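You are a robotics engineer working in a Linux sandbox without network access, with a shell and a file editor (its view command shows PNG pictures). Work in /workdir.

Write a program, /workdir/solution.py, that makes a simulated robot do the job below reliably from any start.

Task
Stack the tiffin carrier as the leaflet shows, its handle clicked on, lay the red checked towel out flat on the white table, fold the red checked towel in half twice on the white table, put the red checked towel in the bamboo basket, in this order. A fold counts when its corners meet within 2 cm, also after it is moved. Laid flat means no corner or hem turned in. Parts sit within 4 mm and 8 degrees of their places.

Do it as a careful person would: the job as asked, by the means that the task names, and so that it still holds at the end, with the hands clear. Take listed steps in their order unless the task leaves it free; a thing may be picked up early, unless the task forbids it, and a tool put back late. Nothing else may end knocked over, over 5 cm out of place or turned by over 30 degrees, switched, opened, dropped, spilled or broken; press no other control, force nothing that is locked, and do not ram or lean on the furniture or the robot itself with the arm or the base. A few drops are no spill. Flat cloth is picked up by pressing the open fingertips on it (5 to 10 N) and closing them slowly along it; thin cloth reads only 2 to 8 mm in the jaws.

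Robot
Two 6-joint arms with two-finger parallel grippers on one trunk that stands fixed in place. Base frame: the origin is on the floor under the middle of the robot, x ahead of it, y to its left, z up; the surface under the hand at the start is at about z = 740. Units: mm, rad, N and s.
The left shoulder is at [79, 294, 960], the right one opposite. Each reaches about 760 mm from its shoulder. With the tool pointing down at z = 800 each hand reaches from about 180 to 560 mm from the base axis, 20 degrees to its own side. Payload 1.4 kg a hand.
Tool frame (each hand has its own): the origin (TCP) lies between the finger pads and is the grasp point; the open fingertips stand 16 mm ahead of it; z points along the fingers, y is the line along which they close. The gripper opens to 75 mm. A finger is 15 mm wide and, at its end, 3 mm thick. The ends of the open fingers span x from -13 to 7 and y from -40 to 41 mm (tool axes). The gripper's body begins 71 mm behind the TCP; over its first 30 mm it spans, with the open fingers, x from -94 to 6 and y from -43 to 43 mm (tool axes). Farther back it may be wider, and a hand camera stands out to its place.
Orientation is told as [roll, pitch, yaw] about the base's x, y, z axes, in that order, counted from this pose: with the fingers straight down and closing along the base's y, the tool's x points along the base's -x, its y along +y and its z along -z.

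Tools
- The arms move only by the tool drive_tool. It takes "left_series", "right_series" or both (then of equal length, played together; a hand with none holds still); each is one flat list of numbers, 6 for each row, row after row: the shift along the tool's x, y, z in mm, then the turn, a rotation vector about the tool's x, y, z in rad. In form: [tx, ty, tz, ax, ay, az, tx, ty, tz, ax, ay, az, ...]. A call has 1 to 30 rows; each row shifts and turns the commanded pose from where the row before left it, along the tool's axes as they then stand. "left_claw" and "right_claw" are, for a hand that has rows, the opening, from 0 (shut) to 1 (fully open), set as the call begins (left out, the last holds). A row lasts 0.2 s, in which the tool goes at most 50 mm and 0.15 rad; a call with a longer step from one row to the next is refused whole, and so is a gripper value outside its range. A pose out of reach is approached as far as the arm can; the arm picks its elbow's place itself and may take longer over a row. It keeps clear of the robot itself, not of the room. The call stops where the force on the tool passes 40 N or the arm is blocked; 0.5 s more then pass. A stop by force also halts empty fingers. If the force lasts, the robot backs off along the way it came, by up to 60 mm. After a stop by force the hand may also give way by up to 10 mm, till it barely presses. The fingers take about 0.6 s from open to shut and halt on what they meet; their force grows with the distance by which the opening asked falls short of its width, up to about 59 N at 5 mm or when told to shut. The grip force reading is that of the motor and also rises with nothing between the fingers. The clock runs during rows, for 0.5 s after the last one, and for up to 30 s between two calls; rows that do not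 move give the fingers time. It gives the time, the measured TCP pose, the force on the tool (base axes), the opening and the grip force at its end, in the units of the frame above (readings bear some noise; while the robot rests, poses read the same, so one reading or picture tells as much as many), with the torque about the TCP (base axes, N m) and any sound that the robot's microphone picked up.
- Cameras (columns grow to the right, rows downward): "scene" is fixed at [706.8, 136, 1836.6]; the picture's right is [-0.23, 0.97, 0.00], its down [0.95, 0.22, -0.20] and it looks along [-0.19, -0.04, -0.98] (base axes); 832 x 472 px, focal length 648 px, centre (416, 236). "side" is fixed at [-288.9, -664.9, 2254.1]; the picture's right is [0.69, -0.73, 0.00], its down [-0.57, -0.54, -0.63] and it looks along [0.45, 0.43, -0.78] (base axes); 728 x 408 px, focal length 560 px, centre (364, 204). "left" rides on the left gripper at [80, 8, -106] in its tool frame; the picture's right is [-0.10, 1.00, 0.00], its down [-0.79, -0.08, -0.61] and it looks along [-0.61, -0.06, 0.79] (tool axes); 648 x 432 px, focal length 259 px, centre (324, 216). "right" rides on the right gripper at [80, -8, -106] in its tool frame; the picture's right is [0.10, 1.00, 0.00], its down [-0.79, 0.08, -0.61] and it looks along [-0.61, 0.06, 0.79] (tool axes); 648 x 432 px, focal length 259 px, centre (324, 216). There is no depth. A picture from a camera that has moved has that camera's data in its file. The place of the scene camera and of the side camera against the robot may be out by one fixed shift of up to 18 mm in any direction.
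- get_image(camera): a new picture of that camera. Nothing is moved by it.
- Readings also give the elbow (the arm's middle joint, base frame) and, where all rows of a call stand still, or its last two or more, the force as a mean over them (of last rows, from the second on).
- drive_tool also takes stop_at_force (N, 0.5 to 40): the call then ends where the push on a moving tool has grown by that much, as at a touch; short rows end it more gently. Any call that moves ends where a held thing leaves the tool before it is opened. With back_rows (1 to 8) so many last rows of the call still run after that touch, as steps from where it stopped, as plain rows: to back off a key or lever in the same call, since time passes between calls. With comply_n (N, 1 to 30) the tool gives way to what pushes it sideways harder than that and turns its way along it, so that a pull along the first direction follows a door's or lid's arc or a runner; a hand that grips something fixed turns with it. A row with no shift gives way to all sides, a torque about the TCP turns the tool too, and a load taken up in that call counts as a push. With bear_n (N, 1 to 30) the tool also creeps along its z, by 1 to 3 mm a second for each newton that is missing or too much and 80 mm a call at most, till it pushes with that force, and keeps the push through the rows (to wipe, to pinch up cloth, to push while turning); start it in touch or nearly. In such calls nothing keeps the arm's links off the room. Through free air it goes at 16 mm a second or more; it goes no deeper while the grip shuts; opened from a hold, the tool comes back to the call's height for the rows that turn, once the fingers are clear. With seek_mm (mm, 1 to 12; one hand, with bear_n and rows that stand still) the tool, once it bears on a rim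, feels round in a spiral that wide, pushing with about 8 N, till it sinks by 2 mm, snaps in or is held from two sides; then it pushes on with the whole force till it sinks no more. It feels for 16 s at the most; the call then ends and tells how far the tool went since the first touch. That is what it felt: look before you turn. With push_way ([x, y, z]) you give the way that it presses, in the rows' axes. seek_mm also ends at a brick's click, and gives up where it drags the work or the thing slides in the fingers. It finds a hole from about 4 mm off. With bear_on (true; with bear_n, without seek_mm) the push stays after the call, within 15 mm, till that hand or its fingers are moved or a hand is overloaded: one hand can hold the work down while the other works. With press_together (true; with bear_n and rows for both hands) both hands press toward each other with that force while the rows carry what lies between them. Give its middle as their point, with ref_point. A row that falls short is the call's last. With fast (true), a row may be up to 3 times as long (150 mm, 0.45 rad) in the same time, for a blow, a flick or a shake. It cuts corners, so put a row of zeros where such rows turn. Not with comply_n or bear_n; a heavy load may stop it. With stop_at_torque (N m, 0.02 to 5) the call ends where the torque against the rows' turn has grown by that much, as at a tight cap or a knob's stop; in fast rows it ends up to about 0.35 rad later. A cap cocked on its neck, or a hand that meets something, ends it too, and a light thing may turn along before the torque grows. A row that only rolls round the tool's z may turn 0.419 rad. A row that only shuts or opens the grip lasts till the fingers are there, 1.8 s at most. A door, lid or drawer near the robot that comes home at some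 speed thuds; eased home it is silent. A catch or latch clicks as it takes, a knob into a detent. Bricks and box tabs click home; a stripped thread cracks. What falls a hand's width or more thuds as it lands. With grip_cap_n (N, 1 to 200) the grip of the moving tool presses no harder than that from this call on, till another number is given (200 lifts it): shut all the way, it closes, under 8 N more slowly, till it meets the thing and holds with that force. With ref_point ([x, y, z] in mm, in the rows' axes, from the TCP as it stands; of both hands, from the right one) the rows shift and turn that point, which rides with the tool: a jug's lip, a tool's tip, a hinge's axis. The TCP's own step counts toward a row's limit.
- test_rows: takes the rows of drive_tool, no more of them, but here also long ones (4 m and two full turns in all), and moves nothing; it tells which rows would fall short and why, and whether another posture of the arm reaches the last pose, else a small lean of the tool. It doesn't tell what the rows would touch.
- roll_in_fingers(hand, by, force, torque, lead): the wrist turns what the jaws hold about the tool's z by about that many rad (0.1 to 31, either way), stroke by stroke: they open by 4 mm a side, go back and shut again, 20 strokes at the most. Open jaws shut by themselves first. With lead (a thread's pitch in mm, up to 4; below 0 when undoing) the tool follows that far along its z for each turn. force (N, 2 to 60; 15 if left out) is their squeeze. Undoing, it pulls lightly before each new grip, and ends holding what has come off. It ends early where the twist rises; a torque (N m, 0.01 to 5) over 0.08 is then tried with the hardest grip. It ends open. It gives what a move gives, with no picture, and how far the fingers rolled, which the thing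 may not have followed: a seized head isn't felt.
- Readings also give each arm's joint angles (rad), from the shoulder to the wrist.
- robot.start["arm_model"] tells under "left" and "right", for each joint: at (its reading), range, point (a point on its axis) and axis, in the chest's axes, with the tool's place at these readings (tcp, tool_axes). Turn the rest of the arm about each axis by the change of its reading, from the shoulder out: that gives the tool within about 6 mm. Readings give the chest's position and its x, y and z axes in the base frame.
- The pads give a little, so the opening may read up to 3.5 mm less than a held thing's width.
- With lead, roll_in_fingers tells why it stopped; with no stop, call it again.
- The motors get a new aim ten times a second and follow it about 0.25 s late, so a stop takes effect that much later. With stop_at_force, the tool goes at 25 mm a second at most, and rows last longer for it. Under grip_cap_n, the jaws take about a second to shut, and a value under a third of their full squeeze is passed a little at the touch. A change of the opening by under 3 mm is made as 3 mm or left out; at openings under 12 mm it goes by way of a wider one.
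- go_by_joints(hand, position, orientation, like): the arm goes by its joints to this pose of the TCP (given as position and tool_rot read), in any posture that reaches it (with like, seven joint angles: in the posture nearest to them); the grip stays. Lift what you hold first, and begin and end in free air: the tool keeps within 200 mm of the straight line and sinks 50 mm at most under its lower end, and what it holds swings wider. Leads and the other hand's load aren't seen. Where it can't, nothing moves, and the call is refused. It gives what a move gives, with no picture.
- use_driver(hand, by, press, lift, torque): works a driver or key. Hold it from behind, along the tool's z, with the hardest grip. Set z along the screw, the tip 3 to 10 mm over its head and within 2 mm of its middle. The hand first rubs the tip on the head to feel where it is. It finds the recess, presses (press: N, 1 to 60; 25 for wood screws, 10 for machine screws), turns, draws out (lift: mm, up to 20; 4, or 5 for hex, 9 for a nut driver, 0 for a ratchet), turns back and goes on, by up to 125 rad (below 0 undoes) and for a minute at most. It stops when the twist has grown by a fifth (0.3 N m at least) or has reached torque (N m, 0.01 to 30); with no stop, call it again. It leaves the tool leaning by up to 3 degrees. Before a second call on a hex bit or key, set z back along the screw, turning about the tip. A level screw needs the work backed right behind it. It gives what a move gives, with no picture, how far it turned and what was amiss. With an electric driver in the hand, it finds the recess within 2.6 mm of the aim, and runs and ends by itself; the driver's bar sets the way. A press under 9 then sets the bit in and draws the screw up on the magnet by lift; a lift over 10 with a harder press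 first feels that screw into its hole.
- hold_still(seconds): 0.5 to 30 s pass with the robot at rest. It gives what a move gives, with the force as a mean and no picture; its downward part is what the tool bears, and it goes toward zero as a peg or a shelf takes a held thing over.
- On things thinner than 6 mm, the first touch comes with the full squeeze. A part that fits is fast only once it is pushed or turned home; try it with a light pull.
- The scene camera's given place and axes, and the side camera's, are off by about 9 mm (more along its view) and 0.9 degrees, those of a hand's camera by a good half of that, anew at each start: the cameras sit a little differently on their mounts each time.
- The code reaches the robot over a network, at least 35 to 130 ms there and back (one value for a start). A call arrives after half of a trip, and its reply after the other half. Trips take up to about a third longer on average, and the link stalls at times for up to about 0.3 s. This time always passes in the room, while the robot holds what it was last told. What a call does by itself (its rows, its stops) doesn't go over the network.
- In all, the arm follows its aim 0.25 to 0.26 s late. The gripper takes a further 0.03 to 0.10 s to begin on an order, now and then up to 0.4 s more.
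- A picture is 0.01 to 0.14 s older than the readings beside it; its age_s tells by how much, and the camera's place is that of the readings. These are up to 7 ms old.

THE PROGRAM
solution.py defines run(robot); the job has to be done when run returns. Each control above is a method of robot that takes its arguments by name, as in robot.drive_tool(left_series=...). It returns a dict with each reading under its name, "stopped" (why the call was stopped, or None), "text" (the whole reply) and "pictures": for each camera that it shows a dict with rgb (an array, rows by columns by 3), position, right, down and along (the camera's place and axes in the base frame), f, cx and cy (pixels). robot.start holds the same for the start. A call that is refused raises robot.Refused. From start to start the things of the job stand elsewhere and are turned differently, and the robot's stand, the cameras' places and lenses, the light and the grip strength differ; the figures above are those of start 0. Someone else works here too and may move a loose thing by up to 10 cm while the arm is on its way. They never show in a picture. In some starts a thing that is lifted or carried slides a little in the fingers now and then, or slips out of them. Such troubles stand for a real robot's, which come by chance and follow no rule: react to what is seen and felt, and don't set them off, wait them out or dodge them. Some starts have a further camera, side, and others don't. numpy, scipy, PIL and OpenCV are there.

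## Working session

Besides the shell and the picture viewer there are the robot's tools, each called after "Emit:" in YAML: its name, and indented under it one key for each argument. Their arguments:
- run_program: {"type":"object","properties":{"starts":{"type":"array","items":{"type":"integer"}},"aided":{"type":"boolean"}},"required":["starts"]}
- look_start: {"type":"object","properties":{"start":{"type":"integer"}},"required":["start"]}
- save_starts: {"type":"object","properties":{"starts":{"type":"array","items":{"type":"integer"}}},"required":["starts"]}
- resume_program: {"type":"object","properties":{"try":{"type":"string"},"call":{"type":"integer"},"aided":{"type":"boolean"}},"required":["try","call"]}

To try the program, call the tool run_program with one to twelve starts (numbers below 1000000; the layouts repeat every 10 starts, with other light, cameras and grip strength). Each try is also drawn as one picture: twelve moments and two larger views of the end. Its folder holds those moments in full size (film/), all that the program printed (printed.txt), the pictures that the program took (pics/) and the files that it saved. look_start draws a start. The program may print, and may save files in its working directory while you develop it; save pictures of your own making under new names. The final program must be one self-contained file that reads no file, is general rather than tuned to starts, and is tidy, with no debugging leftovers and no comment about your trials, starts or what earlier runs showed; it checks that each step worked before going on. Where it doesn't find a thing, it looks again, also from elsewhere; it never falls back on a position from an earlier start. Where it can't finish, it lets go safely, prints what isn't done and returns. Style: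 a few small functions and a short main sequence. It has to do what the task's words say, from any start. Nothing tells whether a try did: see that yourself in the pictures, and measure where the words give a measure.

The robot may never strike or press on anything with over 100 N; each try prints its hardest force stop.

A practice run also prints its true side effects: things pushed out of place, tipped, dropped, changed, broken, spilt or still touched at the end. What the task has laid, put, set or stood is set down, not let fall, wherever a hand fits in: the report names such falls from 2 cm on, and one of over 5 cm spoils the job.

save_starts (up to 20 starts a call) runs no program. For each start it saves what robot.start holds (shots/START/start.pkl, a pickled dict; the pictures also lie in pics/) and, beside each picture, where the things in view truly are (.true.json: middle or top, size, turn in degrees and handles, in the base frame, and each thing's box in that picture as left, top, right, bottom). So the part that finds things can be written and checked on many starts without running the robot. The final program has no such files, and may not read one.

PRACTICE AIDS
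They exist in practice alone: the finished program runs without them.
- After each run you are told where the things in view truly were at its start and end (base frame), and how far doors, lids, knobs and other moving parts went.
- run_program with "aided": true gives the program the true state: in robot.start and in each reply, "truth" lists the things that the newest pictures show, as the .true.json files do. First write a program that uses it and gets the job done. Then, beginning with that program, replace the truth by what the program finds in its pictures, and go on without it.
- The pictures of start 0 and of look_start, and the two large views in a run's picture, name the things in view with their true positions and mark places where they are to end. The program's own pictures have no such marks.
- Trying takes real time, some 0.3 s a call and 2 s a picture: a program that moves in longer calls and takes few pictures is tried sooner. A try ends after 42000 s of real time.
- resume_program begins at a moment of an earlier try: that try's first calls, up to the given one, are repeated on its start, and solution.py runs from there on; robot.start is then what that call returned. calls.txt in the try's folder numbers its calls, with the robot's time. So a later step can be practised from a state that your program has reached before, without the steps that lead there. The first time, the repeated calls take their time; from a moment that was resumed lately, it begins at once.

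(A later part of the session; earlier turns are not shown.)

View /workdir/my/a.png

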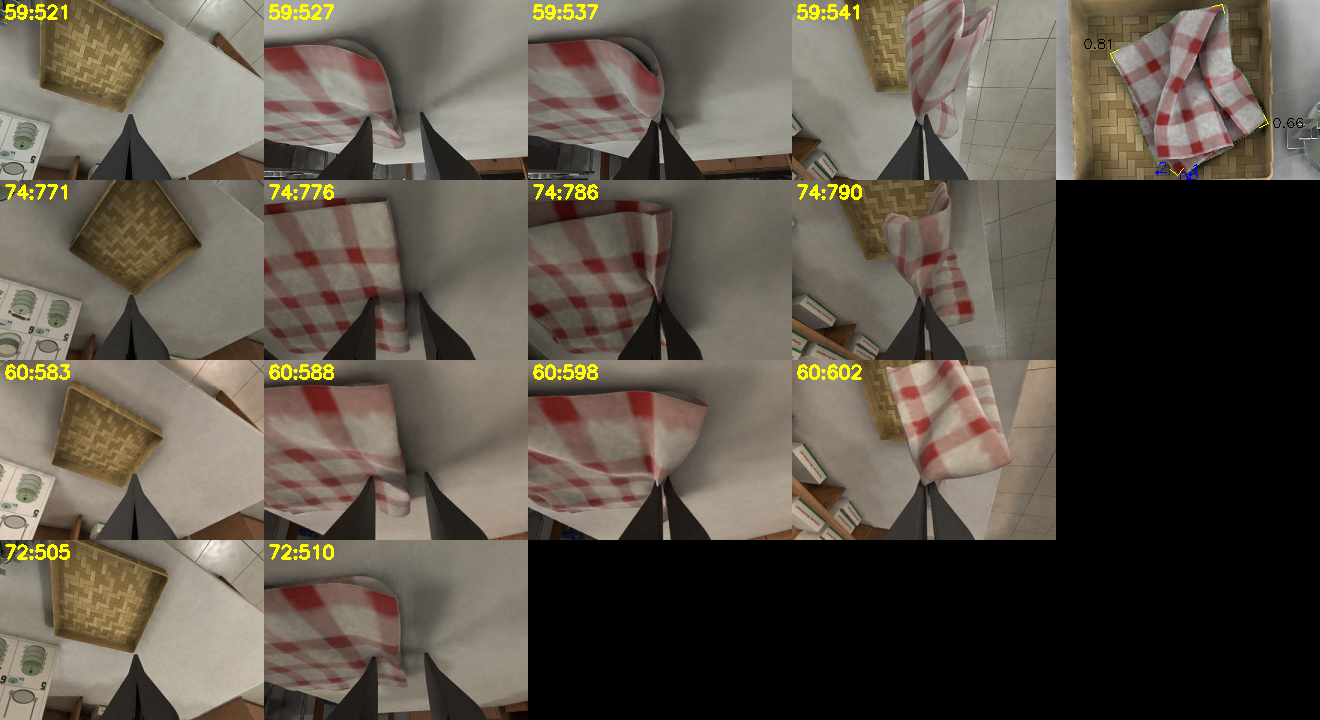

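```bash
cd /workdir; ls; wc -l src/* dev/*.py | tail -80
```

```text
dev
my
pics
runs
shots
solution.py
src
start0
    32 dev/e2.py
    25 dev/e3.py
     9 dev/ed.py
    18 dev/f2.py
    70 dev/lib.py
    19 dev/mont.py
    22 dev/resume.py
     9 dev/sh2.py
     8 dev/show.py
    22 dev/t1.py
    12 dev/t10.py
    27 dev/t11.py
     8 dev/t12.py
    21 dev/t13.py
    19 dev/t14.py
    16 dev/t15.py
    13 dev/t16.py
    11 dev/t17.py
    11 dev/t18.py
    16 dev/t19.py
    30 dev/t2.py
    22 dev/t20.py
    12 dev/t21.py
    29 dev/t22.py
    19 dev/t23.py
    51 dev/t3.py
    12 dev/t30.py
     9 dev/t31.py
     4 dev/t32.py
    13 dev/t33.py
     3 dev/t34.py
    13 dev/t35.py
     5 dev/t36.py
    12 dev/t37.py
    15 dev/t38.py
     4 dev/t39.py
    18 dev/t4.py
    23 dev/t40.py
    14 dev/t41.py
    30 dev/t42.py
    33 dev/t5.py
    14 dev/t50.py
    11 dev/t51.py
     9 dev/t52.py
    16 dev/t53.py
    12 dev/t54.py
    11 dev/t55.py
    10 dev/t6.py
    13 dev/t7.py
    24 dev/t8.py
    14 dev/t9.py
     4 dev/tips.py
    16 dev/top.py
     9 dev/tops.py
    13 dev/vw.py
    24 dev/x1.py
    18 dev/x10.py
    11 dev/x11.py
    17 dev/x12.py
    33 dev/x13.py
    27 dev/x14.py
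    26 dev/x15.py
    16 dev/x16.py
    17 dev/x17.py
    23 dev/x18.py
    18 dev/x2.py
     3 dev/x20.py
    33 dev/x21.py
    19 dev/x22.py
    23 dev/x23.py
    14 dev/x24.py
    27 dev/x3.py
    24 dev/x4.py
    24 dev/x5.py
    17 dev/x6.py
     4 dev/x7.py
     7 dev/x8.py
    12 dev/x9.py
     9 dev/zoom.py
  3821 total
```

```bash
cd /workdir; cat src/80_towel* ; cat src/90_main*
```

```text
# ---------------------------------------------------------------- laying the towel flat

TRUE_CORNER = 0.5       # the least quality of a corner that is trusted


def find_towel(scene):
    """Search the free part of the table with the right hand's camera."""
    park(scene.rig.left)
    for depth, aside in ((170, -60), (170, -300), (330, -150), (20, -150), (300, 120)):
        try:
            return see_towel(scene, scene.rig.right, scene.spot(depth, aside))
        except Trouble:
            continue
    raise Trouble("the towel is not in sight")


def trail(scene, arm):
    """Let the towel hang from one hand and lay it out behind the hand; its lowest corner comes to lie in the open."""
    way = ((0, 420), (150, 420), (-250, 25), (-330, 12)) if arm is scene.rig.right else ((0, 420), (-170, 400), (110, 15))
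    stations = [{arm: carrying(arm, scene.spot(140, aside), height, -0.4 * arm.side)} for aside, height in way]
    carry(scene, [lifted(scene, 400 if fingertips(arm)[1] > scene.frame[1, 3] - 150 else 200), *stations[:2]], still=2)
    carry(scene, stations[2:])


def spread(scene, yaw):
    """Lift the towel with both hands, part them until it holds them back, and lay it on the table."""
    def part(by):
        carry(scene, [{arm: shift(0, arm.side * by / 2, 0) @ arm.pose for arm in scene.rig.arms}], pace=8)
        return by

    carry(scene, [lifted(scene, 100), abreast(scene, max(span(scene), 215), yaw, 150, 350)], still=2)
    asked = span(scene)
    while asked < min(span(scene) + 35, 480):
        asked += part(24)
    taut = max(span(scene) - 10, 210)
    note('span', taut)
    part(taut - asked)
    station = functools.partial(abreast, scene, taut, yaw, slant=np.interp(taut, (320, 360), (0, 0.22)))
    lay_over_edge(scene, station, min(345, 690 - taut), np.clip(taut + 50, 315, 335), 10)


def can_take(scene, arm, spot, other, along_hem=True):
    """Whether a hand can pinch at a spot while the other hand is at another place."""
    reaches = np.linspace(arm.base[:2], spot.place, 30), np.linspace(scene.rig.other(arm).base[:2], other, 30)
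    return cdist(*reaches).min() > 215 and pinching(scene, arm, spot, other - spot.place if along_hem else None, PINCH + 5) is not None


def first_holds(outline):
    """Where to begin with a crumpled towel: on the hems that leave a true corner, as far as they lie straight, or at any corner."""
    for corner in outline.corners():
        index = outline.index(corner.place)
        for steps in (55, -55, 45, -45, 35, -35) if corner.quality > TRUE_CORNER else ():
            leg = outline.stretch(*sorted((index, index + steps + 14 * np.sign(steps))))
            normal = left_of(unit(leg[-1] - leg[0]))
            if np.ptp(leg @ normal) < 9:
                yield Spot(outline.stretch(index + steps, index + steps + 1)[0], normal[None], 0.0)
        yield corner


def corners_near(scene, arm, place):
    corners = see_towel(scene, arm, place, looks=1).corners()
    if not corners:
        raise Trouble("no corner of the towel is in sight")
    return corners


def unfold(scene, outline):
    """Find two neighbouring corners of the crumpled towel and spread it by them.

    Held anywhere, the towel hangs with a corner lowest, and held by its hem, with a far one. Held by that hem
    and that corner, it hangs with a neighbour of that corner lowest.
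    """
    left, right = scene.rig.arms
    spot = next((spot for spot in first_holds(outline) if pinching(scene, right, spot, width=PINCH + 5) is not None), None)
    if spot is None:
        raise Trouble("the towel is out of reach")
    for _ in range(3):
        pinch(scene, right, spot)
        trail(scene, right)
        held = fingertips(right)
        spot = max(corners_near(scene, left, scene.spot(140, 20)), key=lambda spot: norm(spot.place - held))
        if norm(spot.place - held) > 290 and can_take(scene, left, spot, held, along_hem=False):
            break
        let_lie(scene, [right])
        park(left)
    else:
        return
    pinch(scene, left, spot)
    spread(scene, 0.9)
    let_lie(scene, [right])
    held = fingertips(left)
    spot = min(corners_near(scene, right, scene.spot(100, -70)), key=lambda spot: spot.place[0] - 30 * spot.quality)
    if 235 < norm(spot.place - held) < 370 and can_take(scene, right, spot, held):
        pinch(scene, right, spot, held - spot.place)
        spread(scene, 1.1)


def hem_ends(scene, outline):
    """The best two ends of a long straight hem that the hands can take, the left one first; None if there are none."""
    pairs = []
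    for start, end in itertools.permutations(outline.corners(), 2):
        first, last = outline.index(start.place), outline.index(end.place)
        hem, way = outline.stretch(first, first + (last - first) % len(outline.points) + 1), end.place - start.place
        if max(start.quality, end.quality) > TRUE_CORNER and 245 < norm(way) < 380 and abs((hem - start.place) @ left_of(unit(way))).max() < 28:
            pairs.append((start.quality + end.quality - 0.3 * unit(way)[1], (start, end) if way[1] < 0 else (end, start)))
    return next((pair for _, pair in sorted(pairs, key=lambda item: -item[0])
                 if all(can_take(scene, arm, spot, other.place) for arm, spot, other in zip(scene.rig.arms, pair, pair[::-1]))), None)


def take_hem(scene, ends):
    pinch(scene, scene.rig.right, ends[1], ends[0].place - ends[1].place)
    pinch(scene, scene.rig.left, ends[0], ends[1].place - ends[0].place)


def smooth_out(scene, box):
    """Take the last creases out of the open towel.

    It is lifted by its near hem, set down far out and drawn in until that hem hangs over the table's edge. Then it
    is slid back onto the table by its far corners.
    """
    arms = scene.rig.arms
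    take_hem(scene, box.corners[:2])
    station, hang = functools.partial(abreast, scene, span(scene), 1.4), span(scene) - 22
    carry(scene, [lifted(scene, 80), station(150, hang + 40), station(350, hang + 25)], still=2)
    carry(scene, [station(270, hang - 45), station(90, 110), station(-30, 30)], pace=18)
    let_lie(scene, arms)
    starts = [spot.place + 16 * spot.normals.sum(0) for spot in closer_corners(scene, find_towel(scene).box().corners[2:])]
    apart = norm(starts[0] - starts[1]) + 6
    drag(scene, starts, [scene.spot(apart + 28, aside) for aside in (140, 140 - apart)])


def closer_corners(scene, corners):
    """Corners that lie left and right in turn, each as the hand on its side sees it from nearby."""
    for arm, spot in zip(itertools.cycle(scene.rig.arms), corners):
        park(scene.rig.other(arm))
        yield look_closer(scene, arm, spot)


def is_square(box, within):
    note('box', box.middle, box.sizes, box.stray, [spot.quality for spot in box.corners])
    return box.sizes.min() > 240 and np.ptp(box.sizes) < within and box.stray < within


def lies_flat(scene):
    """Whether the towel is a clean square with its four corners in the open; a doubtful one is looked at from nearby."""
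    scene.towel = box = find_towel(scene).box()
    keep_state(scene)  # DEBUG
    if not is_square(box, 14):
        return False
    for arm, spot in zip(scene.rig.arms * 2, box.corners):
        if spot.quality < TRUE_CORNER:
            park(scene.rig.other(arm))
            if look_closer(scene, arm, spot).quality < TRUE_CORNER:
                return False
    return True


def lay_flat(scene):
    """Work on the towel until it lies flat before the robot."""
    by_hem = False
    for _ in range(9):
        outline = find_towel(scene)
        keep_state(scene)  # DEBUG
        box, ends = outline.box(), hem_ends(scene, outline)
        if by_hem and is_square(box, 70) and min(spot.quality for spot in box.corners[:2]) > TRUE_CORNER:
            smooth_out(scene, box)
            if lies_flat(scene):
                return
            by_hem = False
            continue
        by_hem = ends is not None
        if by_hem:
            take_hem(scene, ends)
            spread(scene, 1.3)
        else:
            unfold(scene, outline)
        let_lie(scene, scene.holding)
    raise Trouble("the towel does not lie flat")


# ---------------------------------------------------------------- folding the towel

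def check_fold(scene, arm, place, sizes, height):
    """Look whether the folded towel is a clean rectangle of the sizes that it has when its corners meet."""
    box = see_towel(scene, arm, place, height=height).box()
    note('FOLD', box.middle, box.sizes, sizes, box.stray, [spot.quality for spot in box.corners])
    scene.towel = box
    keep_state(scene)  # DEBUG
    if (box.sizes - sizes).max() > 25 or (sizes - box.sizes).max() > 30 or box.stray > 30:
        raise Trouble("the towel's corners do not meet")


def fold_once(scene):
    """Lift the towel by the middles of its side hems, so that it hangs in half, and lay it down."""
    left, right = scene.rig.arms
    flat = scene.towel
    for arm, corners in ((right, flat.corners[1::2]), (left, flat.corners[::2])):
        near, far = (look_closer(scene, arm, spot).place for spot in corners)
        inward = -arm.side * left_of(unit(far - near))
        pinch(scene, arm, Spot((near + far) / 2, inward[None], 0.0), inward)
    station = functools.partial(abreast, scene, span(scene), 1.3)
    carry(scene, [lifted(scene, 60), station(170, flat.sizes[0] / 2 + 23)])
    lay_over_edge(scene, station, flat.sizes[0] / 2 + 23, flat.sizes[0] / 2 + 13, 8)
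    let_lie(scene, scene.rig.arms)
    park(left)
    check_fold(scene, right, scene.spot(115, 0), flat.sizes / [2, 1], 4)


def raise_ridge(scene, arm, strip):
    """Raise a ridge across the middle of the strip, and hold it at its own middle.

    Only next to the crease does the lower layer come up too; from there the fingers work their way along the ridge.
    """
    def at(ahead, height):
        return touching(strip.middle + ahead * strip.axes[0], height, bearing(strip.axes[0]), 0.25)

    places = np.linspace(strip.sizes[0] / 2 - 20, 3, 4)
    gather(scene, arm, at(places[0], 5), 72, 9.5)
    for here, there in zip(places, places[1:]):
        arm.move(at(here, 30), pace=10)
        arm.grip(16, 1)
        arm.run(arm.through([arm.pose, at(here, 14), at(there, 10)], 10))
        arm.settle(at(there, 10), 3)
        arm.grip(0, 1)
        note('walk', arm.opening, arm.look().n)
    if arm.opening < 2.8:
        raise Trouble("the fingers have not caught both layers of the towel")


def fold_again(scene):
    """Lift the strip by a ridge across its middle, so that it hangs in half, and lay it down."""
    left, right = scene.rig.arms
    strip = scene.towel
    hang = strip.sizes[1] / 2 + 13
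    raise_ridge(scene, right, strip)
    carry(scene, [lifted(scene, 90), lifted(scene, hang)], still=1)
    lay_over_edge(scene, lambda depth, height: {right: carrying(right, scene.spot(depth, 30), height, np.pi / 2)}, hang, hang - 5, 12)
    let_lie(scene, [right])
    park(right)
    check_fold(scene, left, scene.spot(110, 30), strip.sizes / [1, 2], 8)


# ---------------------------------------------------------------- the basket

BASKET_SIZE, BASKET_HEIGHT = 225.0, 35.0


def basket_in(view):
    """The basket's pose, or None: a square of tan with the bare table around it."""
    points = grid(np.arange(100, 860, 2.0), np.arange(150, 900, 2.0), TABLE + BASKET_HEIGHT)
    red, green, blue = np.moveaxis(np.log(view.sample(view.rgb, points) + 0.05), -1, 0)
    towel = cv2.dilate((view.sample(redness(view), points) > 0.25).astype(np.uint8), disk(25))
    tan = np.where((green - blue > 0.16) & (red > green), 1, -1) * view.sees(points) * (towel == 0)
    x, y = 2.0 * np.mgrid[-90:91, -90:91]
    found = []
    for yaw in np.arange(-np.pi / 4, np.pi / 4, 0.02):
        beyond = np.maximum(abs(x * np.cos(yaw) + y * np.sin(yaw)), abs(y * np.cos(yaw) - x * np.sin(yaw))) - BASKET_SIZE / 2
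        border = -np.sign(beyond) * (abs(beyond) < 12)
        _, score, _, (column, row) = cv2.minMaxLoc(cv2.filter2D(tan.astype(np.float32), -1, border / abs(border).sum()))
        found.append((score, standing(points[row, column], yaw)))
    score, pose = max(found, key=lambda item: item[0])
    note('basket', score, pose)
    return pose if score > 0.3 else None


def find_basket(scene):
    for place in ((450, 550), (330, 650), (600, 450)):
        basket = basket_in(look_at(scene, scene.rig.left, np.array(place), 420))
        if basket is not None:
            return basket
    raise Trouble("the basket is not in sight")


def take_by_crease(scene, arm):
    packet = scene.towel
    ahead = packet.axes[0]
    pose = pinching(scene, arm, Spot(packet.middle + (packet.sizes[0] / 2 + 23) * ahead, -ahead[None], 0.0))
    if pose is None:
        raise Trouble("the folded towel is out of reach")
    gather(scene, arm, raised(pose, 4), PINCH, firm_side=-np.sign(pose[:2, 1] @ ahead))
    if arm.opening < 2:
        raise Trouble("the fingers have not caught the folded towel")


def put_in_basket(scene):
    """Carry the folded towel by its crease, high over the carrier, and draw it in over the basket's near wall."""
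    arm, packet, basket = scene.rig.left, scene.towel, find_basket(scene)

    def station(ahead, height):
        return {arm: carrying(arm, apply(basket, [ahead, 0, 0])[:2], height, bearing(basket[:2, 0]) + np.pi / 2)}

    take_by_crease(scene, arm)
    carry(scene, [lifted(scene, 90), lifted(scene, 200)], still=1)
    turning = [{arm: carrying(arm, scene.spot(50, 110), height, yaw)} for height, yaw in ((210, -1.6), (210, -0.6), (210, 0.7), (400, 0.8))]
    carry(scene, turning + [station(-90, 400), station(-90, 280)], still=2)
    seen = basket_in(arm.look())
    if seen is None:
        raise Trouble("the basket is not where it was")
    basket = seen
    carry(scene, [station(-150, 260)], still=2)
    carry(scene, [station(*place) for place in ((-150, 150), (-80, 130), (-20, 80), (35, 40), (72, 17))], pace=15)
    let_lie(scene, [arm])
    check_fold(scene, arm, basket[:2, 3], packet.sizes, 12)
    if norm(scene.towel.middle - basket[:2, 3]) > 40:
        raise Trouble("the towel does not lie in the basket")


# ---------------------------------------------------------------- the job

def let_go(scene, arm):
    """Put back what the hand holds, open it and lift it clear."""
    part = arm.held
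    try:
        if part and arm.opening > 0.8 and (arm.pose @ inv(arm.hold))[2, 3] > part.pose[2, 3] + 5:
            if in_frame(scene, arm.pose @ inv(arm.hold)):
                lift_off_rods(arm)
            travel(arm, raised(part.pose, 60) @ arm.hold, scene.obstacles(part))
            set_down(arm, part.pose)
    except Trouble:
        lowest = apply(arm.pose @ inv(arm.hold), part.body)[:, 2].min()
        arm.move(raised(arm.pose, TABLE - lowest), pace=10, stop_at_force=16)
    if arm.held or arm.opening < 10:
        release(arm, np.zeros(3))
    rise(arm, 240)


def put_towel_down(scene):
    """Open the hands that hold the towel; if it hangs from them, the last one lays it on the table first."""
    holding = [arm for arm in scene.rig.arms if arm in scene.holding and arm.opening > 0.4]
    last = holding[-1:] if any(arm.pose[2, 3] > TABLE + 60 for arm in holding) else []
    for arm in set(scene.holding) - set(last):
        let_lie(scene, [arm])
        park(arm)
    for arm in last:
        try:
            trail(scene, arm)
        except Trouble:
            travel(arm, carrying(arm, scene.spot(250, 0), 40), scene.around(arm))
        let_lie(scene, [arm])


def persist(scene, steps, reset, tries):
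    """Do some steps in their order; after a mishap, let go and begin them again."""
    for remaining in reversed(range(tries)):
        try:
            for step in steps:
                note('STEP', step.__name__)
                step(scene)
                scene.done.add(step)
            return
        except (Trouble, scene.rig.robot.Refused) as trouble:
            note('TROUBLE', trouble, [f.name for f in _tb.extract_tb(trouble.__traceback__)][1:])
            scene.done -= set(steps)
            put_towel_down(scene)
            for arm in scene.rig.arms:
                let_go(scene, arm)
            if not remaining:
                raise
            reset(scene)


JOB = {stack_carrier: "stacking the tiffin carrier", lay_flat: "laying the towel flat", fold_once: "the first fold",
       fold_again: "the second fold", put_in_basket: "putting the towel in the basket"}


def run(robot):
    scene = Scene(Rig(robot))
    try:
        survey(scene)
        persist(scene, [stack_carrier], survey, tries=6)
        keep_state(scene)  # DEBUG
        persist(scene, [lay_flat, fold_once, fold_again, put_in_basket], lambda scene: None, tries=1)
        for arm in scene.rig.arms:
            park(arm)
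    except (Trouble, robot.Refused) as trouble:
        print(f"Stopped: {trouble}. Not done:", ", ".join(name for step, name in JOB.items() if step not in scene.done))
```

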